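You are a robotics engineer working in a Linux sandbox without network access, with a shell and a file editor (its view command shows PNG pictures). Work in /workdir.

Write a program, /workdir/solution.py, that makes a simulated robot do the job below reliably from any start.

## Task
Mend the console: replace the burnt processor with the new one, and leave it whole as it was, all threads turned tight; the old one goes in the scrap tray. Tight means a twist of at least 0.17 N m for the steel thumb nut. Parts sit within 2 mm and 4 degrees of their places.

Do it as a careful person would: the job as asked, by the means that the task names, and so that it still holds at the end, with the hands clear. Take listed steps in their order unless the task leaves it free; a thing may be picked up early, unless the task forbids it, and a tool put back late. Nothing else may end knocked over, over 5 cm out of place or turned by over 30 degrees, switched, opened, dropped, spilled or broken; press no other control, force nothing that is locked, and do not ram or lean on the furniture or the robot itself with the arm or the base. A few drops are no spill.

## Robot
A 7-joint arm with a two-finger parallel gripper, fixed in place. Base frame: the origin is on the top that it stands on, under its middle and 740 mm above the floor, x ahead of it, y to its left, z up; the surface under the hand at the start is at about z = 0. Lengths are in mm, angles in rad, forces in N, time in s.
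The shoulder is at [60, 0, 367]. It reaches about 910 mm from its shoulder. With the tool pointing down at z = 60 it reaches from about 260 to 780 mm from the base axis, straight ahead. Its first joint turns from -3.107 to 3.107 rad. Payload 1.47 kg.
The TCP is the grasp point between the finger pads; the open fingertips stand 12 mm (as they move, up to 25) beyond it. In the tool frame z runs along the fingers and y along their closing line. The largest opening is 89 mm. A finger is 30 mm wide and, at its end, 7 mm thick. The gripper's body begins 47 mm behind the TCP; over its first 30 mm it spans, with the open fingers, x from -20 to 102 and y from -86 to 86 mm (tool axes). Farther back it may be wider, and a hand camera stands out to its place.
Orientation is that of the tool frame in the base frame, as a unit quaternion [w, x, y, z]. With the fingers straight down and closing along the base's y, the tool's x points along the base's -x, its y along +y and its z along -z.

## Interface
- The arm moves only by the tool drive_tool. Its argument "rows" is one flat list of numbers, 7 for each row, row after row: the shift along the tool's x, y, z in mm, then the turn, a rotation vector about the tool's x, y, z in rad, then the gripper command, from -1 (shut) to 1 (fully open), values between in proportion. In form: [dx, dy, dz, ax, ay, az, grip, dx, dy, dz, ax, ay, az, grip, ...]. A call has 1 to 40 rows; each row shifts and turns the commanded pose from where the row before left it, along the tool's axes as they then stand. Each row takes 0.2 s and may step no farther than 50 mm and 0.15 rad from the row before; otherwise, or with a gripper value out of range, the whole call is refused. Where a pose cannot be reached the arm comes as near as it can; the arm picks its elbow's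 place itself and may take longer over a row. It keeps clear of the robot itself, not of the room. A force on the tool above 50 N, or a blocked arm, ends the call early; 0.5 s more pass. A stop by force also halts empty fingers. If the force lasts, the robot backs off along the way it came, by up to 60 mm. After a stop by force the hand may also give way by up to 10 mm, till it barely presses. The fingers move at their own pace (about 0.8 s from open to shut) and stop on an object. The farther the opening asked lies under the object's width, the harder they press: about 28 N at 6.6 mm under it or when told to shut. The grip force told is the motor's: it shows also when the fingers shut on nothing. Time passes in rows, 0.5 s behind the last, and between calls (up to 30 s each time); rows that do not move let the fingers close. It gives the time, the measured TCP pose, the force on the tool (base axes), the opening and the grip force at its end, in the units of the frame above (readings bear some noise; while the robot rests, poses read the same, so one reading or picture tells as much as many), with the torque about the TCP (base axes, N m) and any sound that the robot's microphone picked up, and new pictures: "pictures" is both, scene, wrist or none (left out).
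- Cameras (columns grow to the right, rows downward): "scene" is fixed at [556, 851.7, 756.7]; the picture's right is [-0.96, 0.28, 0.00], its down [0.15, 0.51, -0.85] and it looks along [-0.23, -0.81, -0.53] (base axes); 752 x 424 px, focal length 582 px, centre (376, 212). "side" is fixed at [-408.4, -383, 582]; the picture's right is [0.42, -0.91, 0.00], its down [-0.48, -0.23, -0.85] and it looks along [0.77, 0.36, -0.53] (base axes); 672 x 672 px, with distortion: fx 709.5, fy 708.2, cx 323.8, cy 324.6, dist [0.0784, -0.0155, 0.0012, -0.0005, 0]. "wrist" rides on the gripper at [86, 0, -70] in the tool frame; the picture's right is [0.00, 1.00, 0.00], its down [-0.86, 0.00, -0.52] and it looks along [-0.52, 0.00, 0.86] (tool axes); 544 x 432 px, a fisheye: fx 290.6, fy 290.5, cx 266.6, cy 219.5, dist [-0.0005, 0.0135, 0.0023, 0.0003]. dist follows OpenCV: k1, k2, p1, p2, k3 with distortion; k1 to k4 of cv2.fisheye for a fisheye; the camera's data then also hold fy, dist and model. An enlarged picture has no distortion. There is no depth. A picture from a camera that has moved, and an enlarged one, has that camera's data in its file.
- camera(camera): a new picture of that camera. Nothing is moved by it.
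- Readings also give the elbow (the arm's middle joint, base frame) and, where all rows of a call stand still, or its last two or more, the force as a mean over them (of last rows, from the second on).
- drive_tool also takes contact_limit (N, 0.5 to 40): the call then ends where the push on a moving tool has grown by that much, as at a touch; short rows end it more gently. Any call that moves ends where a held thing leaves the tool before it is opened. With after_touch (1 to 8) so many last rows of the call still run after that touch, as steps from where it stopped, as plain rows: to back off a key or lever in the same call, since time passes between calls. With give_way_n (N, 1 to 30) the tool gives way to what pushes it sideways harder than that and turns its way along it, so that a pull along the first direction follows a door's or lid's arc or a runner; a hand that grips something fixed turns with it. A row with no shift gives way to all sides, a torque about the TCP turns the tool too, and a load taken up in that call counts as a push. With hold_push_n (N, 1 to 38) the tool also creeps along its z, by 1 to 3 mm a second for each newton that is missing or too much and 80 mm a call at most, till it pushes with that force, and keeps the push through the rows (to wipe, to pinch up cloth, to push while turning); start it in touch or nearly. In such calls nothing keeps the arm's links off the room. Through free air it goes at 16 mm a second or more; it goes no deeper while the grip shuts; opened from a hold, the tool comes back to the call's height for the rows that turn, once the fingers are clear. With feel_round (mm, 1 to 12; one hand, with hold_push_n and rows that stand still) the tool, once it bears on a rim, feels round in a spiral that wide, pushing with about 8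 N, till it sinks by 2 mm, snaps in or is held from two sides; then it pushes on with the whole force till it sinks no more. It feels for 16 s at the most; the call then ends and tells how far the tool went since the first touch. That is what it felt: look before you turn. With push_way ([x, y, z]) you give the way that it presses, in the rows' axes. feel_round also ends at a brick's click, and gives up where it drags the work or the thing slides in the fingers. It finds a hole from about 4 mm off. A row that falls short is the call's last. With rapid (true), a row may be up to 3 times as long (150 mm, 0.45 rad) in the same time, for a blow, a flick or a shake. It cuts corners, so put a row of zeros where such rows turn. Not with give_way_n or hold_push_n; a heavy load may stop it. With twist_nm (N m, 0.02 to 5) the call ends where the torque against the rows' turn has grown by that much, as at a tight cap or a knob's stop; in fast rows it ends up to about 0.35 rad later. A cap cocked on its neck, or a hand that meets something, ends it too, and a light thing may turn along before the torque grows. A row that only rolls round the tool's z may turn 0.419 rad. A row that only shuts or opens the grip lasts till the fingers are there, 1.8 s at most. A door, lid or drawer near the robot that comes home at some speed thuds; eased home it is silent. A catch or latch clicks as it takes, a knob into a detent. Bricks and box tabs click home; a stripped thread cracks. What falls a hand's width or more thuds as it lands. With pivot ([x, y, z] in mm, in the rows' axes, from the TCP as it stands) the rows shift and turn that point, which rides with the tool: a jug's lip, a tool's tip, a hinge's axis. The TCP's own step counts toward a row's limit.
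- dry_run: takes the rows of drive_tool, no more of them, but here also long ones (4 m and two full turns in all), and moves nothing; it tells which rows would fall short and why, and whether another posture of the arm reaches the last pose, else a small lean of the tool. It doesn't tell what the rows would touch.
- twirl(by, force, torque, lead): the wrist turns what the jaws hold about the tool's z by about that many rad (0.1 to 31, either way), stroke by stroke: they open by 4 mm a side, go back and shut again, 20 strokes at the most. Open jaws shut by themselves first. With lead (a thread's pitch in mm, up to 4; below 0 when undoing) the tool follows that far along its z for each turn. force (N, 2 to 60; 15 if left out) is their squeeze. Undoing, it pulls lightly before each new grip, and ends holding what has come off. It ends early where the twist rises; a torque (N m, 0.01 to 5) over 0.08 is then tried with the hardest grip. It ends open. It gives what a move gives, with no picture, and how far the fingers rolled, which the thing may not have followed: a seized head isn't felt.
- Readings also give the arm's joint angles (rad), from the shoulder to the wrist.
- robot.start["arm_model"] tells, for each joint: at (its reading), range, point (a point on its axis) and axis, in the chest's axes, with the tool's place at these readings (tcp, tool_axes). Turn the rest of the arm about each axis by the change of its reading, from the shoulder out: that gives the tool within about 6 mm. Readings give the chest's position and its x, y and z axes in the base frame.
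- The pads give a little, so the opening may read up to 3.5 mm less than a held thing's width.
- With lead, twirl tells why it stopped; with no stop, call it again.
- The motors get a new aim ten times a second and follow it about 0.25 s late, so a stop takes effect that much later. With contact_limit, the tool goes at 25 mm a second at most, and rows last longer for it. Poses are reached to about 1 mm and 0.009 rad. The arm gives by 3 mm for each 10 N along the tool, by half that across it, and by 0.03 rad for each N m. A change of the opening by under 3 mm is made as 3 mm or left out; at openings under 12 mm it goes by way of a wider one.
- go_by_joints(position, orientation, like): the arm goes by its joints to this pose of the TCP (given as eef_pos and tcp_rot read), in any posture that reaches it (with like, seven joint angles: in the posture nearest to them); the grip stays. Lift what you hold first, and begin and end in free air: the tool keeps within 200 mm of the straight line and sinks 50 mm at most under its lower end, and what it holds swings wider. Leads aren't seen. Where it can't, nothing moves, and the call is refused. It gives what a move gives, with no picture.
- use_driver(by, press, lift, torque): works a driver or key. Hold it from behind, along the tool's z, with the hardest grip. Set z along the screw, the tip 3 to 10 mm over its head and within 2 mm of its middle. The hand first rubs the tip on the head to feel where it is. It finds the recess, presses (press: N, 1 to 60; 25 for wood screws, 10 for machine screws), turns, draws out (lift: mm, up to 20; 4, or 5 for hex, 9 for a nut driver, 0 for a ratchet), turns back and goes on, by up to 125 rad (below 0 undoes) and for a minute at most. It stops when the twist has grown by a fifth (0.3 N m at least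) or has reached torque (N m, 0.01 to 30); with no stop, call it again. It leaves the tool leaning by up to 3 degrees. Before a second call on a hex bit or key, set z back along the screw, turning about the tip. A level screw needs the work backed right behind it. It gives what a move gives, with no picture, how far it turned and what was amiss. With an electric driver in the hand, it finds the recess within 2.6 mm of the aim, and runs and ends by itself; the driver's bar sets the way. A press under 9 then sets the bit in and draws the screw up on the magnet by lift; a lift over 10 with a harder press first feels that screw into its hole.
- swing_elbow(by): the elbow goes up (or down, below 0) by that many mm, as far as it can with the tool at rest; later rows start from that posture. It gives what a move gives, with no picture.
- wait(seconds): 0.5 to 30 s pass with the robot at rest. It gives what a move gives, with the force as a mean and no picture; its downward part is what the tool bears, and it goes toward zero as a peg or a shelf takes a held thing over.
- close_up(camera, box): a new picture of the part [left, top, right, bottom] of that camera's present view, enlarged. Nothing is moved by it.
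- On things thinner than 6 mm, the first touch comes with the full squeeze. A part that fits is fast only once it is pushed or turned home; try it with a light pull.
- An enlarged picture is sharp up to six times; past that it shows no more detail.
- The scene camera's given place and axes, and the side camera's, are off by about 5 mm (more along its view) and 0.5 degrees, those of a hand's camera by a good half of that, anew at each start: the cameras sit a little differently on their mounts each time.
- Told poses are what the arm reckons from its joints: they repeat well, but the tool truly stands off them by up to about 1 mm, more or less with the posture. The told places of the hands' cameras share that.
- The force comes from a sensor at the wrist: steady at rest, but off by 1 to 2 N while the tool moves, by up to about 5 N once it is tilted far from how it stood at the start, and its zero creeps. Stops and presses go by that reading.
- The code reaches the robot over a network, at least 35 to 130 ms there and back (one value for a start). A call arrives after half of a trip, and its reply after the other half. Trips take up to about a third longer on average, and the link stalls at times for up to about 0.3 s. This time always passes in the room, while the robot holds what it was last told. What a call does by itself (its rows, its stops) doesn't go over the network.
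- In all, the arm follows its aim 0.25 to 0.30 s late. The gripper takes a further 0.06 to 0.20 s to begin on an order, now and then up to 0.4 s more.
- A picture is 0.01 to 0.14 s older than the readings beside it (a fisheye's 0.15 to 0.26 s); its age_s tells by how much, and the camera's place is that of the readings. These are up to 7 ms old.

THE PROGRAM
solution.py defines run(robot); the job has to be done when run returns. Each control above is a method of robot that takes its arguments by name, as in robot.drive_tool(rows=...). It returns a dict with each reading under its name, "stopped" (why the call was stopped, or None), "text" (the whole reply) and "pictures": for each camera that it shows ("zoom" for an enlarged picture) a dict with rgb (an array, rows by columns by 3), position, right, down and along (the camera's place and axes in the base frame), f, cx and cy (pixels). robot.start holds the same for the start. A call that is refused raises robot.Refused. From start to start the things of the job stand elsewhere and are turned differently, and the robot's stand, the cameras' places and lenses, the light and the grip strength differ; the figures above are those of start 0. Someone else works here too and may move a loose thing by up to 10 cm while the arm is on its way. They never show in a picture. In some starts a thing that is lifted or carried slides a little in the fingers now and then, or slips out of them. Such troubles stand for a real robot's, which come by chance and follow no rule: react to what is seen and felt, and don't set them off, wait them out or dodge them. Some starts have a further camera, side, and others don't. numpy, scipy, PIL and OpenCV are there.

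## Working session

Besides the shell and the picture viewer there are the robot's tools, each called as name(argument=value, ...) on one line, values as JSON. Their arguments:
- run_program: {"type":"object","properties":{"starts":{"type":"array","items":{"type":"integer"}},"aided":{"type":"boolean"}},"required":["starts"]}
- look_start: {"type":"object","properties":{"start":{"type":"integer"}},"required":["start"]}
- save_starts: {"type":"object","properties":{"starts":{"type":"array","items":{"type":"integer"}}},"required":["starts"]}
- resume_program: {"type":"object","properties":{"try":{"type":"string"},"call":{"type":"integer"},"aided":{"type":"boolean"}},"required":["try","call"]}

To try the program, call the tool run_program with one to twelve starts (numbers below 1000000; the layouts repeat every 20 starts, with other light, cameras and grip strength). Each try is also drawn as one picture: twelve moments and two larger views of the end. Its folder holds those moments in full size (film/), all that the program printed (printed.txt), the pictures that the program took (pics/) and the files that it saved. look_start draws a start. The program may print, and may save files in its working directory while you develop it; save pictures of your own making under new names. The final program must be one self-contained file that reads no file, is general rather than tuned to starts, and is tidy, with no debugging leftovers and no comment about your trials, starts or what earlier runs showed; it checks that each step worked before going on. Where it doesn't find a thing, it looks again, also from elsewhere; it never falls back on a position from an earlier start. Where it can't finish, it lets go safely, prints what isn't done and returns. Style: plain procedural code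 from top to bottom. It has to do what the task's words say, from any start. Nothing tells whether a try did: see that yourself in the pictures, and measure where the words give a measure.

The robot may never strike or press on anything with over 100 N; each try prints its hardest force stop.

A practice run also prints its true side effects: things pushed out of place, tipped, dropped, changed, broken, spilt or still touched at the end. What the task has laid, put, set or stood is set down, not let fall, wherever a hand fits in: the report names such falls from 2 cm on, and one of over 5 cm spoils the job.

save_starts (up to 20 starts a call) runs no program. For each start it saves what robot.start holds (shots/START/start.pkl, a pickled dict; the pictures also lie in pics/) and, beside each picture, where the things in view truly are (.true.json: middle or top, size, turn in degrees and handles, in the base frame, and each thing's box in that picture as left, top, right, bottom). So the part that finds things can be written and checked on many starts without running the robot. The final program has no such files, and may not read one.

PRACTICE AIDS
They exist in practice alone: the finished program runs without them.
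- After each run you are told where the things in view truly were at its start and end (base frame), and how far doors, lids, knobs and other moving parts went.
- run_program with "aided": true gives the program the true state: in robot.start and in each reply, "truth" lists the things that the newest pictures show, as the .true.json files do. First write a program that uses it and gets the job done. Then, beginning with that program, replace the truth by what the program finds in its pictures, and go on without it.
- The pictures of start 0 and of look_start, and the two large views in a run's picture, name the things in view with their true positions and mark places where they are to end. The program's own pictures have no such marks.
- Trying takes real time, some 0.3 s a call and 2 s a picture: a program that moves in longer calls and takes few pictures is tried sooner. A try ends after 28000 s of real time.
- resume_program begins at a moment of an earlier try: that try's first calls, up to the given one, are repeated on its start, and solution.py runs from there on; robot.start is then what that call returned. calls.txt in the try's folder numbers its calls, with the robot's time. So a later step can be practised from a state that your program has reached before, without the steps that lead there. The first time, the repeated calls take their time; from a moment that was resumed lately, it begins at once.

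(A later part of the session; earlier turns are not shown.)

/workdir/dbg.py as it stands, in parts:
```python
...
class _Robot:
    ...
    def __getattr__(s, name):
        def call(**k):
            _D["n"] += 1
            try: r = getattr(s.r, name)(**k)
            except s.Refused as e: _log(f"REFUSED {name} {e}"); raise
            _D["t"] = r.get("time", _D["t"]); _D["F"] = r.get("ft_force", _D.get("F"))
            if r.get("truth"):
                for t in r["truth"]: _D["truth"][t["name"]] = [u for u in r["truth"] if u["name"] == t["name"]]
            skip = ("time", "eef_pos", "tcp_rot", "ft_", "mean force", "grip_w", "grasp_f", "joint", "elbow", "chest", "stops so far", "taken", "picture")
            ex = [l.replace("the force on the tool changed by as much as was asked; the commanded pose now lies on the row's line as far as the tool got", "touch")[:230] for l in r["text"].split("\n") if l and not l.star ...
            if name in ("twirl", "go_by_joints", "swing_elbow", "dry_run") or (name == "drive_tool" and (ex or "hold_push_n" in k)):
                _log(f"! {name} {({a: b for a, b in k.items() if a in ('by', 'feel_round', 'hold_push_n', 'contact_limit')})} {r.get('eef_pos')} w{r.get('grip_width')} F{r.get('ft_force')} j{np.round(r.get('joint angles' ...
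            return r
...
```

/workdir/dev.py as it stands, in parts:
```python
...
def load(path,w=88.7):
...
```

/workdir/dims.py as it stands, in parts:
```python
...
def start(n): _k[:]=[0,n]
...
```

run_program(starts=[30,31,32,33,34,35,36,37,38,39,28,23], aided=true)

```text
start 30: the program ran to its end; ended at 1428 s after 596 calls; force stops 0; side effects: none; picture: runs/011_start30/film.png
truly, at the start (base frame, mm): new processor middle [730.0, -208.0, 15.0], turned -180.0 degrees; heat sink middle [530.0, -324.0, 47.0], turned 180.0 degrees; cooling fan middle [530.0, -324.0, 62.0], turned -180.0 degrees; steel thumb nut middle [586.0, -324.0, 76.0], turned -180.0 degrees; steel thumb nut middle [474.0, -324.0, 76.0], turned -180.0 degrees; scrap tray top [313.0, -285.0, 4.0], turned 13.0 degrees; memory card middle [169.0, -368.0, 37.0], turned -180.0 degrees; scrap tray middle [313.0, -285.0, 11.0], turned -167.0 degrees; sound card middle [124.0, -368.0, 37.0], turned -180.0 degrees; video card middle [89.0, -238.0, 37.0], turned -180.0 degrees; processor card middle [79.0, -368.0, 37.0], turned -180.0 degrees; open console middle [530.0, -338.0, 42.0], turned -180.0 degrees; leaflet middle [543.0, -546.0, 133.0], turned 178.0 degrees
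truly, at the end (base frame, mm): new processor middle [530.0, -324.0, 24.0], turned 180.0 degrees; heat sink middle [530.0, -324.0, 47.0], turned -180.0 degrees; cooling fan middle [530.0, -324.0, 62.0], turned 180.0 degrees; steel thumb nut middle [586.0, -324.0, 77.0], turned -81.0 degrees; steel thumb nut middle [474.0, -323.0, 76.0], turned -85.0 degrees; burnt processor middle [314.0, -286.0, 9.0], turned -167.0 degrees; scrap tray top [313.0, -285.0, 4.0], turned 13.0 degrees; scrap tray middle [313.0, -285.0, 11.0], turned -167.0 degrees; memory card middle [169.0, -368.0, 37.0], turned -180.0 degrees; sound card middle [124.0, -368.0, 37.0], turned -180.0 degrees; video card middle [89.0, -238.0, 37.0], turned -180.0 degrees; processor card middle [79.0, -368.0, 37.0], turned -180.0 degrees; open console middle [530.0, -337.0, 42.0], turned 180.0 degrees; leaflet middle [543.0, -546.0, 133.0], turned 178.0 degrees
The console is mended, and the burnt processor is in the scrap tray.
t 1427.9 calls 596

start 31: the program ran to its end; ended at 880 s after 360 calls; force stops 0; side effects: cpu burnt was dropped, not set down; picture: runs/011_start31/film.png
truly, at the start (base frame, mm): new processor middle [416.0, 122.0, 15.0], turned -135.0 degrees; heat sink middle [356.0, -102.0, 47.0], turned -135.0 degrees; cooling fan middle [356.0, -102.0, 62.0], turned -135.0 degrees; steel thumb nut middle [396.0, -62.0, 76.0], turned -135.0 degrees; steel thumb nut middle [317.0, -141.0, 76.0], turned -135.0 degrees; burnt processor middle [356.0, -102.0, 24.0], turned -135.0 degrees; scrap tray top [245.0, -278.0, 4.0], turned 54.0 degrees; open console middle [366.0, -112.0, 42.0], turned -135.0 degrees; red plug middle [650.0, 129.0, 6.0], turned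 45.0 degrees; red patch lead middle [585.0, 219.0, 3.0]; red plug middle [674.0, 153.0, 6.0], turned 45.0 degrees; leaflet middle [534.0, -251.0, 133.0], turned -135.0 degrees; blue plug middle [699.0, 179.0, 6.0], turned 45.0 degrees; blue patch lead middle [634.0, 268.0, 3.0]; blue plug middle [723.0, 203.0, 6.0], turned 45.0 degrees
truly, at the end (base frame, mm): new processor middle [416.0, 122.0, 15.0], turned -135.0 degrees; heat sink middle [267.0, 149.0, 19.0], turned -135.0 degrees; cooling fan middle [305.0, 52.0, 8.0], turned -135.0 degrees; steel thumb nut middle [455.0, 39.0, 7.0], turned -75.0 degrees; steel thumb nut middle [530.0, 40.0, 7.0], turned -159.0 degrees; burnt processor middle [227.0, -283.0, 17.0], turned -69.0 degrees; scrap tray top [244.0, -278.0, 4.0], turned 54.0 degrees; open console middle [352.0, -113.0, 42.0], turned -137.0 degrees; leaflet middle [534.0, -251.0, 133.0], turned -135.0 degrees; scrap tray middle [244.0, -278.0, 11.0], turned -126.0 degrees; memory card middle [132.0, -388.0, 37.0], turned -135.0 degrees; sound card middle [100.0, -420.0, 37.0], turned -135.0 degrees
Stopped: the fingers could not get round the burnt processor. Not done: scrap burnt processor, put on new processor, put on heat sink, put on fan, put on first nut, run down first nut, put on second nut, tighten second nut, tighten first nut, tighten second nut, scrap burnt processor
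t 879.6 calls 360

start 32: the program ran to its end; ended at 1469 s after 600 calls; force stops 0; side effects: none; picture: runs/011_start32/film.png
truly, at the start (base frame, mm): new processor middle [730.0, -208.0, 15.0], turned -180.0 degrees; heat sink middle [530.0, -324.0, 47.0], turned 180.0 degrees; cooling fan middle [530.0, -324.0, 62.0], turned -180.0 degrees; steel thumb nut middle [586.0, -324.0, 76.0], turned -180.0 degrees; steel thumb nut middle [474.0, -324.0, 76.0], turned -180.0 degrees; scrap tray top [276.0, -365.0, 4.0], turned 8.0 degrees; memory card middle [169.0, -368.0, 37.0], turned -180.0 degrees; scrap tray middle [276.0, -365.0, 11.0], turned -172.0 degrees; sound card middle [124.0, -368.0, 37.0], turned -180.0 degrees; processor card middle [79.0, -368.0, 37.0], turned -180.0 degrees; leaflet middle [549.0, -555.0, 133.0], turned -177.0 degrees; video card middle [89.0, -238.0, 37.0], turned -180.0 degrees; open console middle [530.0, -338.0, 42.0], turned -180.0 degrees
truly, at the end (base frame, mm): new processor middle [530.0, -324.0, 24.0], turned 179.0 degrees; heat sink middle [530.0, -324.0, 47.0], turned 180.0 degrees; cooling fan middle [530.0, -324.0, 62.0], turned 180.0 degrees; steel thumb nut middle [586.0, -324.0, 76.0], turned 92.0 degrees; steel thumb nut middle [474.0, -323.0, 76.0], turned 13.0 degrees; burnt processor middle [274.0, -365.0, 9.0], turned -172.0 degrees; scrap tray top [276.0, -365.0, 4.0], turned 8.0 degrees; memory card middle [169.0, -368.0, 37.0], turned -180.0 degrees; scrap tray middle [276.0, -365.0, 11.0], turned -172.0 degrees; sound card middle [124.0, -368.0, 37.0], turned -180.0 degrees; processor card middle [79.0, -368.0, 37.0], turned -180.0 degrees; video card middle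 [89.0, -238.0, 37.0], turned -180.0 degrees; open console middle [530.0, -338.0, 42.0], turned 180.0 degrees; leaflet middle [549.0, -555.0, 133.0], turned -177.0 degrees
The console is mended, and the burnt processor is in the scrap tray.
t 1469.2 calls 600

start 33: the program ran to its end; ended at 769 s after 257 calls; force stops 0; side effects: none; picture: runs/011_start33/film.png
truly, at the start (base frame, mm): new processor middle [380.0, 157.0, 15.0], turned -135.0 degrees; heat sink middle [321.0, -66.0, 47.0], turned -135.0 degrees; cooling fan middle [321.0, -66.0, 62.0], turned -135.0 degrees; steel thumb nut middle [361.0, -27.0, 76.0], turned -135.0 degrees; steel thumb nut middle [281.0, -106.0, 76.0], turned -135.0 degrees; scrap tray top [181.0, -285.0, 4.0], turned 18.0 degrees; leaflet middle [506.0, -234.0, 133.0], turned -137.0 degrees; open console middle [331.0, -76.0, 42.0], turned -135.0 degrees; scrap tray middle [181.0, -285.0, 11.0], turned -162.0 degrees; memory card middle [97.0, -353.0, 37.0], turned -135.0 degrees; sound card middle [65.0, -385.0, 37.0], turned -135.0 degrees; processor card middle [33.0, -417.0, 37.0], turned -135.0 degrees
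truly, at the end (base frame, mm): new processor middle [380.0, 157.0, 15.0], turned -135.0 degrees; heat sink middle [329.0, 226.0, 19.0], turned -135.0 degrees; cooling fan middle [496.0, 56.0, 8.0], turned -135.0 degrees; steel thumb nut middle [297.0, 86.0, 7.0], turned -102.0 degrees; steel thumb nut middle [411.0, 73.0, 7.0], turned 129.0 degrees; burnt processor middle [210.0, 211.0, 5.0], turned -135.0 degrees; scrap tray top [181.0, -285.0, 4.0], turned 18.0 degrees; open console middle [331.0, -77.0, 42.0], turned -135.0 degrees; red patch lead middle [549.0, 254.0, 3.0]
Stopped: the burnt processor could not be set down in the tray. Not done: scrap burnt processor, put on new processor, put on heat sink, put on fan, put on first nut, run down first nut, put on second nut, tighten second nut, tighten first nut, tighten second nut, scrap burnt processor
t 769.4 calls 257

start 34: the program ran to its end; ended at 1445 s after 600 calls; force stops 0; side effects: none; picture: runs/011_start34/film.png
truly, at the start (base frame, mm): new processor middle [663.0, 369.0, 15.0], turned -135.0 degrees; heat sink middle [604.0, 146.0, 47.0], turned -135.0 degrees; cooling fan middle [604.0, 146.0, 62.0], turned -135.0 degrees; steel thumb nut middle [644.0, 185.0, 76.0], turned -135.0 degrees; steel thumb nut middle [564.0, 106.0, 76.0], turned -135.0 degrees; scrap tray top [382.0, 68.0, 4.0], turned 29.0 degrees; scrap tray middle [382.0, 68.0, 11.0], turned -151.0 degrees
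truly, at the end (base frame, mm): new processor middle [604.0, 146.0, 24.0], turned -135.0 degrees; heat sink middle [604.0, 146.0, 47.0], turned -135.0 degrees; cooling fan middle [603.0, 145.0, 62.0], turned -135.0 degrees; steel thumb nut middle [643.0, 185.0, 77.0], turned -31.0 degrees; steel thumb nut middle [564.0, 106.0, 76.0], turned -15.0 degrees; burnt processor middle [381.0, 68.0, 9.0], turned -151.0 degrees; scrap tray top [382.0, 68.0, 4.0], turned 29.0 degrees; scrap tray middle [382.0, 68.0, 11.0], turned -151.0 degrees; memory card middle [380.0, -141.0, 37.0], turned -135.0 degrees; video card middle [231.0, -106.0, 37.0], turned -135.0 degrees; sound card middle [348.0, -173.0, 37.0], turned -135.0 degrees; open console middle [613.0, 136.0, 42.0], turned -135.0 degrees; processor card middle [316.0, -205.0, 37.0], turned -135.0 degrees; leaflet middle [790.0, -11.0, 133.0], turned -137.0 degrees
The console is mended, and the burnt processor is in the scrap tray.
t 1444.5 calls 600

start 35: the program ran to its end; ended at 1397 s after 567 calls; force stops 0; side effects: none; picture: runs/011_start35/film.png
truly, at the start (base frame, mm): new processor middle [663.0, 369.0, 15.0], turned -135.0 degrees; heat sink middle [604.0, 146.0, 47.0], turned -135.0 degrees; cooling fan middle [604.0, 146.0, 62.0], turned -135.0 degrees; steel thumb nut middle [644.0, 185.0, 76.0], turned -135.0 degrees; steel thumb nut middle [564.0, 106.0, 76.0], turned -135.0 degrees; scrap tray top [458.0, 11.0, 4.0], turned 61.0 degrees; open console middle [614.0, 136.0, 42.0], turned -135.0 degrees; scrap tray middle [458.0, 11.0, 11.0], turned -119.0 degrees
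truly, at the end (base frame, mm): new processor middle [604.0, 145.0, 24.0], turned -135.0 degrees; heat sink middle [604.0, 145.0, 47.0], turned -135.0 degrees; cooling fan middle [604.0, 145.0, 62.0], turned -135.0 degrees; steel thumb nut middle [643.0, 185.0, 76.0], turned -138.0 degrees; steel thumb nut middle [564.0, 106.0, 76.0], turned 33.0 degrees; burnt processor middle [458.0, 13.0, 9.0], turned -119.0 degrees; scrap tray top [458.0, 12.0, 4.0], turned 61.0 degrees; scrap tray middle [458.0, 12.0, 11.0], turned -119.0 degrees; memory card middle [380.0, -141.0, 37.0], turned -135.0 degrees; sound card middle [348.0, -173.0, 37.0], turned -135.0 degrees; open console middle [613.0, 136.0, 42.0], turned -135.0 degrees; video card middle [231.0, -106.0, 37.0], turned -135.0 degrees; processor card middle [316.0, -205.0, 37.0], turned -135.0 degrees; leaflet middle [812.0, 43.0, 133.0], turned -133.0 degrees
The console is mended, and the burnt processor is in the scrap tray.
t 1396.9 calls 567

start 36: the program ran to its end; ended at 1465 s after 573 calls; force stops 0; side effects: none; picture: runs/011_start36/film.png
truly, at the start (base frame, mm): new processor middle [451.0, 157.0, 15.0], turned -135.0 degrees; heat sink middle [392.0, -67.0, 47.0], turned -135.0 degrees; cooling fan middle [392.0, -67.0, 62.0], turned -135.0 degrees; steel thumb nut middle [431.0, -27.0, 76.0], turned -135.0 degrees; steel thumb nut middle [352.0, -106.0, 76.0], turned -135.0 degrees; scrap tray top [240.0, -208.0, 4.0], turned 53.0 degrees; red patch lead middle [620.0, 254.0, 3.0]; red plug middle [685.0, 165.0, 6.0], turned 45.0 degrees
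truly, at the end (base frame, mm): new processor middle [366.0, -55.0, 24.0], turned -145.0 degrees; heat sink middle [366.0, -56.0, 47.0], turned -145.0 degrees; cooling fan middle [365.0, -56.0, 62.0], turned -145.0 degrees; steel thumb nut middle [411.0, -23.0, 76.0], turned -130.0 degrees; steel thumb nut middle [319.0, -87.0, 76.0], turned 16.0 degrees; burnt processor middle [242.0, -209.0, 9.0], turned 143.0 degrees; scrap tray top [240.0, -208.0, 4.0], turned 53.0 degrees; scrap tray middle [240.0, -208.0, 11.0], turned -127.0 degrees; memory card middle [167.0, -353.0, 37.0], turned -135.0 degrees; sound card middle [136.0, -385.0, 37.0], turned -135.0 degrees; open console middle [373.0, -67.0, 42.0], turned -145.0 degrees; video card middle [19.0, -318.0, 37.0], turned -135.0 degrees; processor card middle [104.0, -417.0, 37.0], turned -135.0 degrees; leaflet middle [546.0, -232.0, 133.0], turned -141.0 degrees
The console is mended, and the burnt processor is in the scrap tray.
t 1464.8 calls 573

start 37: the program ran to its end; ended at 1588 s after 629 calls; force stops 0; side effects: none; picture: runs/011_start37/film.png
truly, at the start (base frame, mm): new processor middle [451.0, 157.0, 15.0], turned -135.0 degrees; heat sink middle [392.0, -67.0, 47.0], turned -135.0 degrees; cooling fan middle [392.0, -67.0, 62.0], turned -135.0 degrees; steel thumb nut middle [431.0, -27.0, 76.0], turned -135.0 degrees; steel thumb nut middle [352.0, -106.0, 76.0], turned -135.0 degrees; scrap tray top [197.0, -147.0, 4.0], turned 51.0 degrees; red patch lead middle [620.0, 254.0, 3.0]; blue patch lead middle [669.0, 303.0, 3.0]; red plug middle [685.0, 165.0, 6.0], turned 45.0 degrees; red plug middle [709.0, 189.0, 6.0], turned 45.0 degrees; blue plug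 middle [735.0, 214.0, 6.0], turned 45.0 degrees; blue plug middle [759.0, 238.0, 6.0], turned 45.0 degrees; yellow plug middle [679.0, 459.0, 6.0], turned -45.0 degrees; yellow plug middle [703.0, 435.0, 6.0], turned -45.0 degrees
truly, at the end (base frame, mm): new processor middle [360.0, -56.0, 24.0], turned -147.0 degrees; heat sink middle [360.0, -56.0, 47.0], turned -147.0 degrees; cooling fan middle [360.0, -55.0, 62.0], turned -147.0 degrees; steel thumb nut middle [407.0, -25.0, 77.0], turned -22.0 degrees; steel thumb nut middle [313.0, -86.0, 76.0], turned -38.0 degrees; burnt processor middle [198.0, -149.0, 9.0], turned 141.0 degrees; scrap tray top [197.0, -147.0, 4.0], turned 51.0 degrees; scrap tray middle [197.0, -147.0, 11.0], turned -129.0 degrees; memory card middle [167.0, -353.0, 37.0], turned -135.0 degrees; open console middle [368.0, -67.0, 42.0], turned -147.0 degrees; sound card middle [136.0, -385.0, 37.0], turned -135.0 degrees; video card middle [19.0, -318.0, 37.0], turned -135.0 degrees; processor card middle [104.0, -417.0, 37.0], turned -135.0 degrees; leaflet middle [538.0, -264.0, 133.0], turned -138.0 degrees
The console is mended, and the burnt processor is in the scrap tray.
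t 1587.9 calls 629

start 38: the program ran to its end; ended at 777 s after 277 calls; force stops 0; side effects: none; picture: runs/011_start38/film.png
truly, at the start (base frame, mm): new processor middle [158.0, 280.0, 15.0], turned -90.0 degrees; heat sink middle [274.0, 80.0, 47.0], turned -90.0 degrees; cooling fan middle [274.0, 80.0, 62.0], turned -90.0 degrees; steel thumb nut middle [274.0, 136.0, 76.0], turned -90.0 degrees; steel thumb nut middle [274.0, 24.0, 76.0], turned -90.0 degrees; scrap tray top [318.0, -165.0, 4.0], turned 86.0 degrees; leaflet middle [524.0, 117.0, 133.0], turned -90.0 degrees; open console middle [288.0, 80.0, 42.0], turned -90.0 degrees; scrap tray middle [318.0, -165.0, 11.0], turned -94.0 degrees
truly, at the end (base frame, mm): new processor middle [158.0, 280.0, 15.0], turned -90.0 degrees; heat sink middle [64.0, 291.0, 19.0], turned -90.0 degrees; cooling fan middle [306.0, 291.0, 8.0], turned -90.0 degrees; steel thumb nut middle [233.0, 326.0, 7.0], turned -68.0 degrees; steel thumb nut middle [471.0, -209.0, 7.0], turned -25.0 degrees; burnt processor middle [178.0, -224.0, 5.0], turned -180.0 degrees; scrap tray top [318.0, -165.0, 4.0], turned 86.0 degrees; video card middle [188.0, -361.0, 37.0], turned -90.0 degrees; memory card middle [318.0, -281.0, 37.0], turned -90.0 degrees; sound card middle [318.0, -326.0, 37.0], turned -90.0 degrees; scrap tray middle [318.0, -165.0, 11.0], turned -94.0 degrees; processor card middle [318.0, -371.0, 37.0], turned -90.0 degrees; guide comb middle [158.0, -550.0, 18.0], turned -90.0 degrees; guide comb middle [203.0, -550.0, 18.0], turned -90.0 degrees; locking bar middle [114.0, -550.0, 13.0], turned -90.0 degrees; open console middle [287.0, 80.0, 42.0], turned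 -90.0 degrees
Stopped: the burnt processor could not be set down in the tray. Not done: scrap burnt processor, put on new processor, put on heat sink, put on fan, put on first nut, run down first nut, put on second nut, tighten second nut, tighten first nut, tighten second nut, scrap burnt processor
t 777.5 calls 277

start 39: the program ran to its end; ended at 1562 s after 617 calls; force stops 0; side effects: none; picture: runs/011_start39/film.png
truly, at the start (base frame, mm): new processor middle [380.0, 157.0, 15.0], turned -135.0 degrees; heat sink middle [321.0, -67.0, 47.0], turned -135.0 degrees; cooling fan middle [321.0, -67.0, 62.0], turned -135.0 degrees; steel thumb nut middle [361.0, -27.0, 76.0], turned -135.0 degrees; steel thumb nut middle [281.0, -106.0, 76.0], turned -135.0 degrees; scrap tray top [234.0, -296.0, 4.0], turned 51.0 degrees; red plug middle [615.0, 165.0, 6.0], turned 45.0 degrees; red patch lead middle [549.0, 254.0, 3.0]; red plug middle [639.0, 189.0, 6.0], turned 45.0 degrees; open console middle [331.0, -76.0, 42.0], turned -135.0 degrees; blue plug middle [664.0, 214.0, 6.0], turned 45.0 degrees; blue patch lead middle [598.0, 303.0, 3.0]; leaflet middle [545.0, -207.0, 133.0], turned -135.0 degrees; blue plug middle [688.0, 238.0, 6.0], turned 45.0 degrees
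truly, at the end (base frame, mm): new processor middle [287.0, -56.0, 24.0], turned -119.0 degrees; heat sink middle [287.0, -56.0, 47.0], turned -119.0 degrees; cooling fan middle [287.0, -56.0, 62.0], turned -119.0 degrees; steel thumb nut middle [314.0, -7.0, 76.0], turned -66.0 degrees; steel thumb nut middle [260.0, -104.0, 76.0], turned 135.0 degrees; burnt processor middle [233.0, -296.0, 9.0], turned 142.0 degrees; scrap tray top [234.0, -296.0, 4.0], turned 51.0 degrees; scrap tray middle [234.0, -296.0, 11.0], turned -129.0 degrees; memory card middle [97.0, -353.0, 37.0], turned -135.0 degrees; sound card middle [65.0, -385.0, 37.0], turned -135.0 degrees; processor card middle [33.0, -417.0, 37.0], turned -135.0 degrees; open console middle [299.0, -62.0, 42.0], turned -119.0 degrees; video card middle [-52.0, -318.0, 37.0], turned -135.0 degrees; leaflet middle [545.0, -207.0, 133.0], turned -135.0 degrees
The console is mended, and the burnt processor is in the scrap tray.
t 1561.8 calls 617

start 28: the program ran to its end; ended at 1597 s after 603 calls; force stops 0; side effects: none; picture: runs/011_start28/film.png
truly, at the start (base frame, mm): new processor middle [310.0, 86.0, 15.0], turned -135.0 degrees; heat sink middle [250.0, -137.0, 47.0], turned -135.0 degrees; cooling fan middle [250.0, -137.0, 62.0], turned -135.0 degrees; steel thumb nut middle [290.0, -98.0, 76.0], turned -135.0 degrees; steel thumb nut middle [211.0, -177.0, 76.0], turned -135.0 degrees; scrap tray top [99.0, -274.0, 4.0], turned 17.0 degrees; leaflet middle [445.0, -283.0, 133.0], turned -136.0 degrees; open console middle [260.0, -147.0, 42.0], turned -135.0 degrees
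truly, at the end (base frame, mm): new processor middle [234.0, -134.0, 24.0], turned -128.0 degrees; heat sink middle [234.0, -134.0, 47.0], turned -128.0 degrees; cooling fan middle [235.0, -133.0, 62.0], turned -129.0 degrees; steel thumb nut middle [269.0, -90.0, 76.0], turned -167.0 degrees; steel thumb nut middle [199.0, -178.0, 76.0], turned -105.0 degrees; burnt processor middle [99.0, -273.0, 9.0], turned 107.0 degrees; scrap tray top [99.0, -275.0, 4.0], turned 17.0 degrees; scrap tray middle [99.0, -275.0, 11.0], turned -163.0 degrees; memory card middle [26.0, -424.0, 37.0], turned -135.0 degrees; sound card middle [-6.0, -456.0, 37.0], turned -135.0 degrees; open console middle [245.0, -142.0, 42.0], turned -128.0 degrees; video card middle [-123.0, -388.0, 37.0], turned -135.0 degrees; processor card middle [-38.0, -487.0, 37.0], turned -135.0 degrees; leaflet middle [445.0, -283.0, 133.0], turned -136.0 degrees
The console is mended, and the burnt processor is in the scrap tray.
t 1596.8 calls 603

start 23: the program ran to its end; ended at 1624 s after 668 calls; force stops 0; side effects: none; picture: runs/011_start23/film.png
truly, at the start (base frame, mm): new processor middle [416.0, 122.0, 15.0], turned -135.0 degrees; heat sink middle [356.0, -102.0, 47.0], turned -135.0 degrees; cooling fan middle [356.0, -102.0, 62.0], turned -135.0 degrees; steel thumb nut middle [396.0, -62.0, 76.0], turned -135.0 degrees; steel thumb nut middle [317.0, -141.0, 76.0], turned -135.0 degrees; burnt processor middle [356.0, -102.0, 24.0], turned -135.0 degrees; scrap tray top [226.0, -249.0, 4.0], turned 17.0 degrees; red patch lead middle [585.0, 219.0, 3.0]; open console middle [366.0, -112.0, 42.0], turned -135.0 degrees; red plug middle [650.0, 129.0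, 6.0], turned 45.0 degrees
truly, at the end (base frame, mm): new processor middle [312.0, -85.0, 24.0], turned -135.0 degrees; heat sink middle [312.0, -86.0, 47.0], turned -135.0 degrees; cooling fan middle [312.0, -86.0, 62.0], turned -135.0 degrees; steel thumb nut middle [351.0, -45.0, 76.0], turned -85.0 degrees; steel thumb nut middle [272.0, -125.0, 76.0], turned 81.0 degrees; burnt processor middle [234.0, -262.0, 9.0], turned 114.0 degrees; scrap tray top [215.0, -268.0, 4.0], turned 24.0 degrees; scrap tray middle [215.0, -268.0, 11.0], turned -156.0 degrees; memory card middle [132.0, -388.0, 37.0], turned -135.0 degrees; sound card middle [100.0, -420.0, 37.0], turned -135.0 degrees; open console middle [321.0, -95.0, 42.0], turned -135.0 degrees; leaflet middle [522.0, -288.0, 133.0], turned -134.0 degrees; processor card middle [68.0, -452.0, 37.0], turned -135.0 degrees; video card middle [-17.0, -353.0, 37.0], turned -135.0 degrees
The console is mended, and the burnt processor is in the scrap tray.
t 1623.5 calls 668
```

```bash
cd /workdir; cat > moves.py <<'E'
import sys,re,glob,numpy as np
for f in sorted(glob.glob(f'/workdir/runs/{sys.argv[1]}*/log.txt')):
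    L=open(f).read().split('\n'); step=''; print(f.split('/')[-2])
    for i,l in enumerate(L):
        if re.match(r'\s*\d+\s+[\d.]+ > ',l): step=l.split('> ')[1]
        if '< sight console' in l:
            p=re.findall(r'P\(([-\d.]+),([-\d.]+),[-\d.]+ y([-\d.]+)',l)
            if len(p)==2:
                a,b=np.array(p,float)
                if np.hypot(*(a-b)[:2])>2 or abs(a[2]-b[2])>1: print('   ',l[:11],step,np.round(b-a,1))
E
python3 moves.py 011
```

```text
011_start23
     110  357.2 take_off second nut [ -5.5 -17.    5.6]
     113  361.6 take_off second nut [-2.  -2.5  0. ]
     126  445.4 take_off second nut [-19.3  -6.8  -2.7]
     481 1128.9 run_down first nut [-5.1  2.8  2.8]
     509 1216.6 run_down first nut [-10.1   4.1   5.3]
     613 1517.4 tighten second nut [  3.6  29.4 -12.4]
     638 1576.5 tighten first nut [-4.7  3.9  2.2]
011_start28
     420  943.1 put_on first nut [-15.4   1.9   7.1]
011_start30
011_start31
     125  432.0 take_off second nut [-13.3  -1.1  -2.4]
011_start32
011_start33
011_start34
011_start35
011_start36
     108  388.4 take_off second nut [-3.3  1.3 -1.3]
     497 1233.1 tighten second nut [-20.8   8.7  -8.8]
011_start37
     111  403.9 take_off second nut [-8.1  2.9 -3.2]
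     125  487.9 take_off second nut [-6.2 -0.9 -1. ]
     153  566.3 take_off fan [-5.8  0.3 -1.3]
     524 1287.1 put_on second nut [-4.4  0.7 -1.6]
     564 1469.7 tighten second nut [-5.6  6.3 -4.2]
011_start38
011_start39
     449 1073.3 run_down first nut [-24.    9.5  12. ]
     470 1166.6 run_down first nut [-8.1  0.   3.8]
```

```bash
cd /workdir && awk '$1>=88 && $1<=130' runs/011_start23/log.txt | cut -c1-250; echo; awk '$1>=405 && $1<=425' runs/011_start28/log.txt | cut -c1-250; echo; grep -h "! twirl" runs/011_start{30,36,39}/log.txt | cut -c1-230
```

```text
  89  306.6 ..< sight first nut P(308.8,30.2,-0.5 y45.1 t0.1) = P(310.1,30.8,-0.0 y45.1 t0.0) q[0.83, 0.83, 0.82]
  89  306.6 .< locate first nut = P(310.1,30.8,-0.0 y45.1 t0.0) q[0.83, 0.83, 0.82] T[309.0, 30.0, 7.0]y-79.0t0 T[316.0, -141.0, 76.0]y-135.0t0
  89  306.6 < take_off first nut = None 
  89  306.6 > take_off second nut
  89  306.6 .> unscrew second nut
  92  311.0 ....< sight console P(356.1,-100.8,0.1 y45.5 t0.0) = P(356.3,-100.3,0.2 y45.5 t0.0) q[0.9]
  94  312.2 ....< sight_on_seat second nut = P(317.1,-140.3,70.5 y45.5 t0.0) q[0.91, 0.91, 0.89] T[309.0, 30.0, 7.0]y-79.0t0 T[316.0, -141.0, 76.0]y-135.0t0
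  94  312.2 ...< locate second nut = P(317.1,-140.3,70.5 y45.5 t0.0) q[0.91, 0.91, 0.89] T[309.0, 30.0, 7.0]y-79.0t0 T[316.0, -141.0, 76.0]y-135.0t0
 105  324.8 ...< line_up H(317.1,-140.3,118.5 h45.5 l0.0) = None err [ 0.18 -0.41  0.51] [ 1. -2. -4.]
 106  326.7 ...< lower 20.51 4 = -0.19 H(317.3,-140.4,98.3 h45.6 l0.2) F[-0.3, 0.2, -0.2] 
 106  326.7 ..< reach_for second nut = P(317.1,-140.3,70.5 y45.5 t0.0) 
 107  353.6 ..! twirl {'by': -31} [312.0, -137.3, 105.1] w0.0 F[-0.8, 0.8, -0.5] j[ 1.1 -2.3] fingers rolled: -3.316 | strokes: 5 | stopped: the grip shut on nothing
 110  357.2 ....< sight console P(356.3,-100.3,0.2 y45.5 t0.0) = P(350.8,-117.3,0.3 y51.1 t0.0) q[0.12, 0.12, 0.14, 0.14, 0.13, 0.16]
 113  361.6 ....< sight console P(350.8,-117.3,0.3 y51.1 t0.0) = P(348.8,-119.8,0.2 y51.1 t0.0) q[0.3, 0.88, 0.88, 0.32, 0.24, 0.61]
 115  364.5 ....< sight_on_seat second nut = P(313.6,-163.4,70.6 y51.1 t0.0) q[0.81, 0.82, 0.27] T[309.0, 30.0, 7.0]y-79.0t0 T[313.0, -164.0, 77.0]y-2.0t0
 115  364.5 ...< locate second nut = P(313.6,-163.4,70.6 y51.1 t0.0) q[0.81, 0.82, 0.27] T[309.0, 30.0, 7.0]y-79.0t0 T[313.0, -164.0, 77.0]y-2.0t0
 121  371.8 ...< line_up H(313.6,-163.4,118.6 h51.1 l0.0) = None err [0.26 0.16 0.01] [ 1. -2.  1.]
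 122  373.6 ...< lower 20.01 4 = 0.71 H(313.3,-163.0,99.3 h51.1 l-0.0) F[-0.6, 0.2, -0.2] 
 122  373.6 ..< reach_for second nut = P(313.6,-163.4,70.6 y51.1 t0.0) 
 123  441.4 ..! twirl {'by': -31} [291.7, -169.2, 100.7] w37.1 F[-0.5, 0.3, -0.5] j[ 0.2 -2.6] fingers rolled: -13.614 | strokes: 6
 126  445.4 ....< sight console P(348.8,-119.8,0.2 y51.1 t0.0) = P(329.5,-126.6,0.0 y48.4 t0.1) q[0.23, 0.17, 0.15, 0.1, 0.1, 0.12]
 129  449.7 ....< sight console P(329.5,-126.6,0.0 y48.4 t0.0) = P(329.5,-126.4,0.0 y48.4 t0.0) q[0.9]

 412  925.5 ..< line_up H(291.0,-97.5,114.8 h45.0 l0.0) = None err [ 0.16 -0.03 -0.07] [ 4. -0. -4.]
 413  927.0 ...! drive_tool {'contact_limit': 4} [291.0, -97.3, 109.7] w23.9 F[-0.1, 0.3, 0.3] j[-1.3 -0.6] stopped in row 5: the force on the tool changed by as much as was asked; the commanded pose now lies on the row's line, as far along as the to
 413  927.0 ..< lower 18.93 4 = 13.93 H(291.0,-97.3,109.7 h44.8 l0.0) F[-0.1, 0.3, 0.3] [0.23 10.93 0.00]
 414  935.3 ..! drive_tool {'hold_push_n': 8, 'feel_round': 2} [273.2, -86.8, 69.3] w23.6 F[1.8, 1.3, -10.7] j[-2.5 -0.6] the tool went since the first touch: [-17.4, 10.9, -39.4]
 415  936.3 ...! drive_tool {'contact_limit': 4} [273.1, -86.8, 69.0] w23.6 F[-0.2, 1.9, -3.7] j[-2.5 -0.6] stopped in row 2: the force on the tool changed by as much as was asked; the commanded pose now lies on the row's line, as far along as the to
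 415  936.3 ..< lower -26.46 4 = -26.76 H(273.1,-86.8,69.0 h45.5 l0.7) F[-0.2, 1.9, -3.7] [20.89 -29.76 0.01]
 417  940.8 ..< lower -70.80 6 = -0.30 H(273.7,-86.9,139.7 h45.4 l0.7) F[0.2, 0.7, -0.4] 
 417  940.8 .< put_on_seat first nut = True 
 420  943.1 ...< sight console P(251.3,-136.4,0.1 y45.0 t0.0) = P(235.9,-134.5,-0.1 y52.1 t0.1) q[0.12, 0.14, 0.12, 0.12, 0.11, 0.1]
 423  946.6 ...< sight console P(235.9,-134.5,-0.1 y52.1 t0.0) = P(235.9,-134.5,0.1 y52.1 t0.1) q[0.23, 0.48, 0.48, 0.35, 0.34, 0.55]
 425  949.2 ...< sight_on_seat first nut = P(270.2,-90.2,74.8 y52.1 t0.1) q[0.86, 0.87, 0.88] T[269.0, -90.0, 81.0]y-180.0t0 T[-17.0, -262.0, 7.0]y-42.0t0
 425  949.2 ..< locate first nut = P(270.2,-90.2,74.8 y52.1 t0.1) q[0.86, 0.87, 0.88] T[269.0, -90.0, 81.0]y-180.0t0 T[-17.0, -262.0, 7.0]y-42.0t0
 425  949.2 .< sits_right first nut = True 
 425  949.2 < put_on first nut = None 
 425  949.2 > run_down first nut

  52  141.0 ..! twirl {'by': -31} [585.6, -323.6, 99.2] w37.6 F[-0.1, 0.2, 0.2] j[ 0.5 -2.8] fingers rolled: -15.184 | strokes: 6
  63  221.9 ..! twirl {'by': -31} [586.2, -324.0, 102.9] w37.6 F[-0.6, 0.0, -0.2] j[ 0.5 -2.9] fingers rolled: -15.184 | strokes: 6
  78  276.6 ..! twirl {'by': -31} [586.0, -323.4, 107.9] w24.8 F[-0.5, 0.4, -0.3] j[ 0.5 -2.9] fingers rolled: -8.901 | strokes: 4 | stopped: it has come off its thread and is still held
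 103  380.7 ..! twirl {'by': -31} [474.1, -323.7, 100.9] w37.6 F[-0.1, -0.3, 0.1] j[ 0.5 -3. ] fingers rolled: -15.184 | strokes: 6
 118  465.0 ..! twirl {'by': -31} [474.2, -323.6, 101.4] w37.6 F[-0.6, -0.2, 0.1] j[ 0.5 -3. ] fingers rolled: -15.184 | strokes: 6
 136  522.5 ..! twirl {'by': -31} [474.1, -323.7, 109.2] w24.8 F[-0.7, 0.1, -0.4] j[ 0.5 -3. ] fingers rolled: -8.901 | strokes: 4 | stopped: it has come off its thread and is still held
 422  987.8 .! twirl {'by': 31} [586.5, -323.8, 101.4] w37.6 F[-0.7, 0.0, -0.4] j[-0.7  2.9] fingers rolled: 16.406 | strokes: 6
 440 1066.0 .! twirl {'by': np.float64(15.42402897931272)} [586.3, -324.0, 98.5] w37.3 F[-0.6, -0.1, -0.3] j[-0.6  2. ] fingers rolled: 15.429 | strokes: 6
 513 1217.8 .! twirl {'by': 31} [473.2, -322.9, 100.4] w37.6 F[-1.0, -0.1, 0.2] j[-0.8  2.8] fingers rolled: 19.722 | strokes: 7
 531 1307.7 .! twirl {'by': 31} [473.1, -322.6, 98.8] w37.3 F[-1.3, -0.5, -0.4] j[-0.8  2.8] fingers rolled: 19.722 | strokes: 7
 544 1342.5 .! twirl {'by': 31} [473.5, -323.3, 97.9] w37.3 F[-1.1, -0.2, 0.5] j[-0.4  0.3] fingers rolled: 2.182 | strokes: 3 | stopped: the twist at the wrist rose to the torque asked for
 562 1378.8 .! twirl {'by': 31} [585.8, -323.5, 98.7] w37.3 F[-1.2, -0.2, -0.1] j[-0.5  1.4] fingers rolled: 2.897 | strokes: 3 | stopped: the twist at the wrist rose to the torque asked for
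 584 1415.7 .! twirl {'by': 31} [473.2, -323.4, 97.5] w37.3 F[-1.3, -0.2, 0.2] j[-0.2 -0.6] fingers rolled: 0.017 | strokes: 2 | stopped: the twist at the wrist rose to the torque asked for
  42  132.4 ..! twirl {'by': -31} [430.3, -26.3, 99.0] w37.5 F[0.0, 0.0, 0.0] j[ 0.7 -3.1] fingers rolled: -15.184 | strokes: 6
  55  213.1 ..! twirl {'by': -31} [430.1, -26.1, 101.7] w37.5 F[0.1, -0.2, 0.2] j[ 0.8 -3. ] fingers rolled: -15.184 | strokes: 6
  68  264.8 ..! twirl {'by': -31} [430.2, -25.6, 106.2] w24.8 F[-0.2, 0.0, 0.3] j[ 1.1 -2.9] fingers rolled: -8.901 | strokes: 4 | stopped: it has come off its thread and is still held
 105  383.7 ..! twirl {'by': -31} [347.5, -104.3, 99.8] w37.5 F[-0.2, -0.2, 0.2] j[ 0.3 -2.8] fingers rolled: -14.19 | strokes: 6
 122  469.1 ..! twirl {'by': -31} [347.5, -104.2, 101.3] w37.5 F[0.0, -0.5, -0.1] j[ 0.1 -3. ] fingers rolled: -14.364 | strokes: 6
 135  530.2 ..! twirl {'by': -31} [347.4, -103.9, 107.2] w24.0 F[0.0, -0.4, 0.0] j[ 0.1 -2.7] fingers rolled: -10.996 | strokes: 5 | stopped: it has come off its thread and is still held
 405  987.8 .! twirl {'by': 31} [427.7, -26.0, 100.1] w37.5 F[0.1, -0.3, 0.3] j[-0.4  2.6] fingers rolled: 16.232 | strokes: 6
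 420 1069.6 .! twirl {'by': np.float64(19.378381593705214)} [428.2, -26.4, 99.0] w37.5 F[-0.5, 0.0, 0.2] j[-0.8  3.1] fingers rolled: 16.93 | strokes: 6
 492 1222.0 .! twirl {'by': 31} [319.5, -88.0, 96.5] w56.7 F[-0.2, 0.3, 0.1] j[-0.4  3. ] fingers rolled: 16.616 | strokes: 6
 510 1311.9 .! twirl {'by': 31} [319.6, -87.3, 99.3] w37.5 F[-0.3, 0.0, 0.1] j[-0.2  2.6] fingers rolled: 19.199 | strokes: 7
 523 1357.0 .! twirl {'by': 31} [319.6, -87.0, 97.8] w36.5 F[-0.6, -0.1, 0.3] j[-0.4  1.3] fingers rolled: 5.76 | strokes: 4 | stopped: the twist at the wrist rose to the torque asked for
 539 1415.9 .! twirl {'by': 31} [411.5, -23.3, 99.4] w37.3 F[-0.5, -0.1, 0.3] j[-0.6  0.2] fingers rolled: 7.383 | strokes: 5 | stopped: the twist at the wrist rose to the torque asked for
 561 1450.6 .! twirl {'by': 31} [320.3, -86.3, 97.9] w37.3 F[-0.4, -0.1, 0.4] j[-0.9 -0.7] fingers rolled: 0.017 | strokes: 2 | stopped: the twist at the wrist rose to the torque asked for
  42  137.9 ..! twirl {'by': -31} [360.4, -26.9, 100.0] w37.6 F[0.1, 0.4, -0.3] j[ 0.2 -2.8] fingers rolled: -14.486 | strokes: 6
  55  218.2 ..! twirl {'by': -31} [359.8, -26.6, 101.9] w36.4 F[-0.2, 0.4, 0.2] j[ 0.2 -2.8] fingers rolled: -14.486 | strokes: 6
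  66  279.1 ..! twirl {'by': -31} [360.0, -27.2, 108.3] w24.5 F[0.0, 0.1, -0.5] j[ 0.2 -2.7] fingers rolled: -11.17 | strokes: 5 | stopped: it has come off its thread and is still held
  98  390.1 ..! twirl {'by': -31} [280.4, -106.1, 99.5] w37.6 F[-0.4, -0.1, -0.2] j[-0.4 -2.7] fingers rolled: -14.137 | strokes: 6
 116  477.1 ..! twirl {'by': -31} [280.8, -105.7, 101.5] w37.6 F[0.3, 0.3, -0.2] j[-1.  -3.1] fingers rolled: -14.835 | strokes: 6
 129  542.1 ..! twirl {'by': -31} [280.4, -106.2, 107.8] w24.5 F[0.1, 0.3, -0.4] j[-1.1 -3. ] fingers rolled: -11.694 | strokes: 5 | stopped: it has come off its thread and is still held
 444 1066.7 .! twirl {'by': 31} [336.7, -10.6, 93.6] w36.7 F[1.9, 1.3, 1.9] j[-1.   0.1] fingers rolled: 14.765 | strokes: 7 | stopped: the twist at the wrist rose to the torque asked for
 467 1163.5 .! twirl {'by': np.float64(20.37209755946331)} [314.9, -7.1, 99.0] w37.2 F[0.5, 0.7, -0.2] j[-0.5 -1.5] fingers rolled: 12.008 | strokes: 8
 481 1211.8 .! twirl {'by': np.float64(8.259426693269582)} [314.8, -7.4, 97.7] w36.0 F[0.7, 1.2, 0.1] j[-0.   0.9] fingers rolled: 8.255 | strokes: 4
 546 1359.0 .! twirl {'by': 31} [260.6, -104.9, 100.2] w37.6 F[0.7, 1.3, 0.1] j[0.4 2.8] fingers rolled: 20.246 | strokes: 7
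 559 1453.3 .! twirl {'by': 31} [259.8, -104.7, 98.2] w37.2 F[1.2, 1.7, 0.1] j[0.2 1.5] fingers rolled: 19.652 | strokes: 8 | stopped: the twist at the wrist rose to the torque asked for
 582 1510.3 .! twirl {'by': 31} [315.1, -6.6, 98.9] w37.2 F[1.0, 1.4, 0.5] j[-0.2 -0.1] fingers rolled: 3.875 | strokes: 4 | stopped: the twist at the wrist rose to the torque asked for
 605 1546.7 .! twirl {'by': 31} [260.0, -103.5, 98.6] w36.4 F[1.0, 1.3, 0.7] j[-0.6 -1.2] fingers rolled: 0.017 | strokes: 2 | stopped: the twist at the wrist rose to the torque asked for
```

```bash
cd /workdir && for s in 28 23 33 38 37; do echo == $s; grep "! " runs/011_start$s/log.txt | sed -E 's/^ *([0-9]+) +[0-9.]+ \.*! ([a-z_]+) .*\} \[([-0-9]+)\.[0-9], ([-0-9]+)\.[0-9], ([-0-9]+)\.[0-9]\].* j\[ *([-0-9.]+) +([-0-9.]+) *\].*/\1\2(\3,\4,\5)j\6,\7/' | sed 's/drive_tool/d/; s/twirl/T/; s/go_by_joints/G/' | tr '\n' ' '; echo; done; python3 -c "
import pickle;s=pickle.load(open('shots/0/start.pkl','rb'));print(s['arm_model'])"
```

```text
== 28
2G(287,-162,349)j-0.,-1.4 46T(290,-97,101)j-1.1,-3.1 59T(289,-97,101)j-1.,-3.1 72T(290,-97,108)j-1.1,-3. 81d(134,-391,27)j-2.7,-1.5 104T(210,-176,100)j-2.4,-3.1 121T(211,-176,101)j-2.2,-3.1 139T(210,-176,108)j-2.4,-3.1 148d(-16,-262,27)j-3.,-1.3 179d(400,9,26)j-0.,-0.9 210d(257,164,31)j0.,-0.1 235d(250,-136,44)j0.1,-2.5 244d(98,-274,28)j-0.3,-1.2 288d(250,-137,43)j-2.6,-0.3 289d(250,-136,43)j-2.6,-0.2 332d(250,-137,60)j-2.1,-0.4 375d(251,-136,80)j-1.8,-0.6 413d(291,-97,109)j-1.3,-0.6 414d(273,-86,69)j-2.5,-0.6 415d(273,-86,69)j-2.5,-0.6 438T(269,-90,100)j0.3,2.7 451T(269,-90,101)j-0.7,-1.4 466T(269,-90,98)j0.,1.2 479T(269,-90,97)j-0.5,-1.3 516d(201,-178,109)j-0.7,-1.4 517d(199,-179,102)j-0.7,-1.5 518d(199,-179,102)j-0.7,-1.5 538T(201,-178,100)j0.4,2.7 555T(200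,-178,96)j-0.2,0.8 573T(269,-89,97)j-0.2,0.3 591T(200,-178,97)j-0.2,0.3 
== 23
2G(348,-99,349)j-0.2,-1. 47T(394,-61,101)j1.1,-3. 64T(395,-61,101)j2.2,-3. 75T(394,-61,107)j2.1,-2.9 84d(309,30,28)j2.8,-1.9 86d(309,30,72)j2.3,-1.3 107T(312,-137,105)j1.1,-2.3 123T(291,-169,100)j0.2,-2.6 139T(291,-169,101)j-0.2,-2.7 156T(291,-169,108)j-0.2,-2.7 165d(350,72,27)j-0.,-0.2 191d(328,-126,107)j0.,-1.3 212d(510,51,25)j0.1,-0.5 243d(281,121,39)j-0.1,0.3 277d(215,-268,41)j0.,0.1 278d(214,-264,80)j-0.,0.1 323d(329,-127,44)j0.,-1.1 324d(329,-127,44)j0.,-1.1 366d(330,-126,60)j1.2,-0.3 412d(329,-127,81)j1.3,-0.3 453d(365,-85,103)j1.4,-0.2 478T(358,-80,99)j-0.1,2.5 489T(358,-80,99)j-0.5,-0.1 506T(349,-73,95)j-0.5,-0.3 524T(343,-74,99)j-0.6,1.8 567d(282,-166,103)j-2.2,-1.8 592T(280,-164,101)j-1.5,2.7 608T(275,-139,95)j-1.5,0.2 635T(351,-46,95)j-0.8,0.4 656T(273,-123,98)j-1.3,-0.6 
== 33
41T(360,-26,99)j0.,-2.6 52T(359,-26,101)j0.1,-2.8 63T(360,-26,107)j0.2,-2.8 72d(296,86,28)j-0.,0.8 90T(281,-105,100)j1.5,-2.7 108T(281,-106,102)j1.5,-2.6 121T(281,-106,109)j1.6,-2.6 130d(410,72,29)j0.6,0.3 161d(495,55,26)j0.6,0.1 188d(254,160,97)j0.9,-0.4 194d(328,226,31)j0.4,0.6 224d(400,-50,53)j0.4,-0.4 232d(400,-49,53)j0.4,1.2 240d(402,-51,53)j0.4,-0.4 248d(402,-50,53)j0.4,1.2 254d(208,209,24)j-0.4,1. 
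== 38
2G(322,97,350)j-0.,-1.2 48T(274,135,99)j-0.1,-2.7 63T(273,135,101)j-0.1,-2.7 74T(272,135,108)j-0.1,-2.7 83d(233,326,29)j0.1,-0.2 106T(273,23,100)j-0.9,-3.1 124T(273,24,102)j-0.9,-3. 142T(272,24,108)j-0.9,-3. 151d(471,-210,27)j-2.6,-1.4 177d(306,290,26)j-0.7,-1.6 203d(273,79,71)j-0.5,-1.7 209d(64,290,31)j0.,-0.2 242d(259,148,107)j-1.4,-0.2 250d(258,150,106)j-0.9,1. 258d(256,149,106)j-1.3,-0.4 266d(258,150,106)j-0.5,0.8 272d(176,-226,26)j-2.3,-0.1 
== 37
48T(431,-26,99)j0.8,-3.1 63T(431,-26,102)j0.9,-3. 76T(430,-25,107)j1.1,-2.9 85d(309,22,27)j2.8,-1.9 87d(308,22,71)j2.4,-1.3 108T(340,-98,100)j2.,-2.7 122T(335,-101,101)j0.7,-2.3 136T(328,-99,108)j0.4,-2.7 145d(343,72,28)j0.3,0.4 176d(544,86,26)j0.6,-0. 202d(277,128,31)j-0.3,0.9 236d(197,-148,28)j-0.4,0.2 273d(370,-64,43)j-0.2,-1.5 274d(370,-64,43)j-0.2,-1.5 312d(371,-63,60)j-0.4,-1.4 357d(371,-64,80)j-0.6,-1.2 400d(412,-27,103)j-0.7,-1.1 422T(414,-27,100)j-0.6,0.6 435T(413,-28,99)j-0.4,1.3 446T(413,-27,97)j-0.8,2.1 517d(327,-98,109)j-1.2,-0.8 518d(324,-95,79)j-0.8,-1.6 519d(324,-95,79)j-0.8,-1.6 544T(321,-96,100)j-0.2,2.6 561T(313,-86,98)j-0.1,2.7 581T(313,-86,97)j-0.6,1.2 599T(406,-24,98)j-0.6,-1.2 617T(311,-86,97)j-0.9,-0.7 
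{'at': [-0.80547, -0.17506, 0.24679, 2.15164, 0.04695, 1.16012, 2.56075], 'range': [[-3.05433, 3.05433], [-2.02458, 2.05949], [-3.05433, 3.05433], [-0.05236, 3.15905], [-3.05433, 3.05433], [-1.65806, 3.10669], [-3.05433, 3.05433]], 'point': [[60.0, 0.0, 0.0], [60.0, 0.0, 0.0], [24.7, 36.8, 288.6], [68.6, 9.5, 297.4], [359.0, -176.8, 231.7], [359.0, -176.8, 231.7], [422.5, -218.5, 134.7]], 'axis': [[0.0, 0.0, 1.0], [0.7212, 0.6927, 0.0], [-0.1206, 0.1256, 0.9847], [0.5327, 0.8452, -0.0425], [0.7665, -0.5032, -0.3992], [0.549, 0.8358, 0.0004], [0.0003, 0.0003, -1.0]], 'slides': [False, False, False, False, False, False, False], 'tcp': [422.5, -218.4, -15.1], 'tool_axes': [[-1.0, 0.0003, -0.0003], [0.0003, 1.0, 0.0003], [0.0003, 0.0003, -1.0]]}
```

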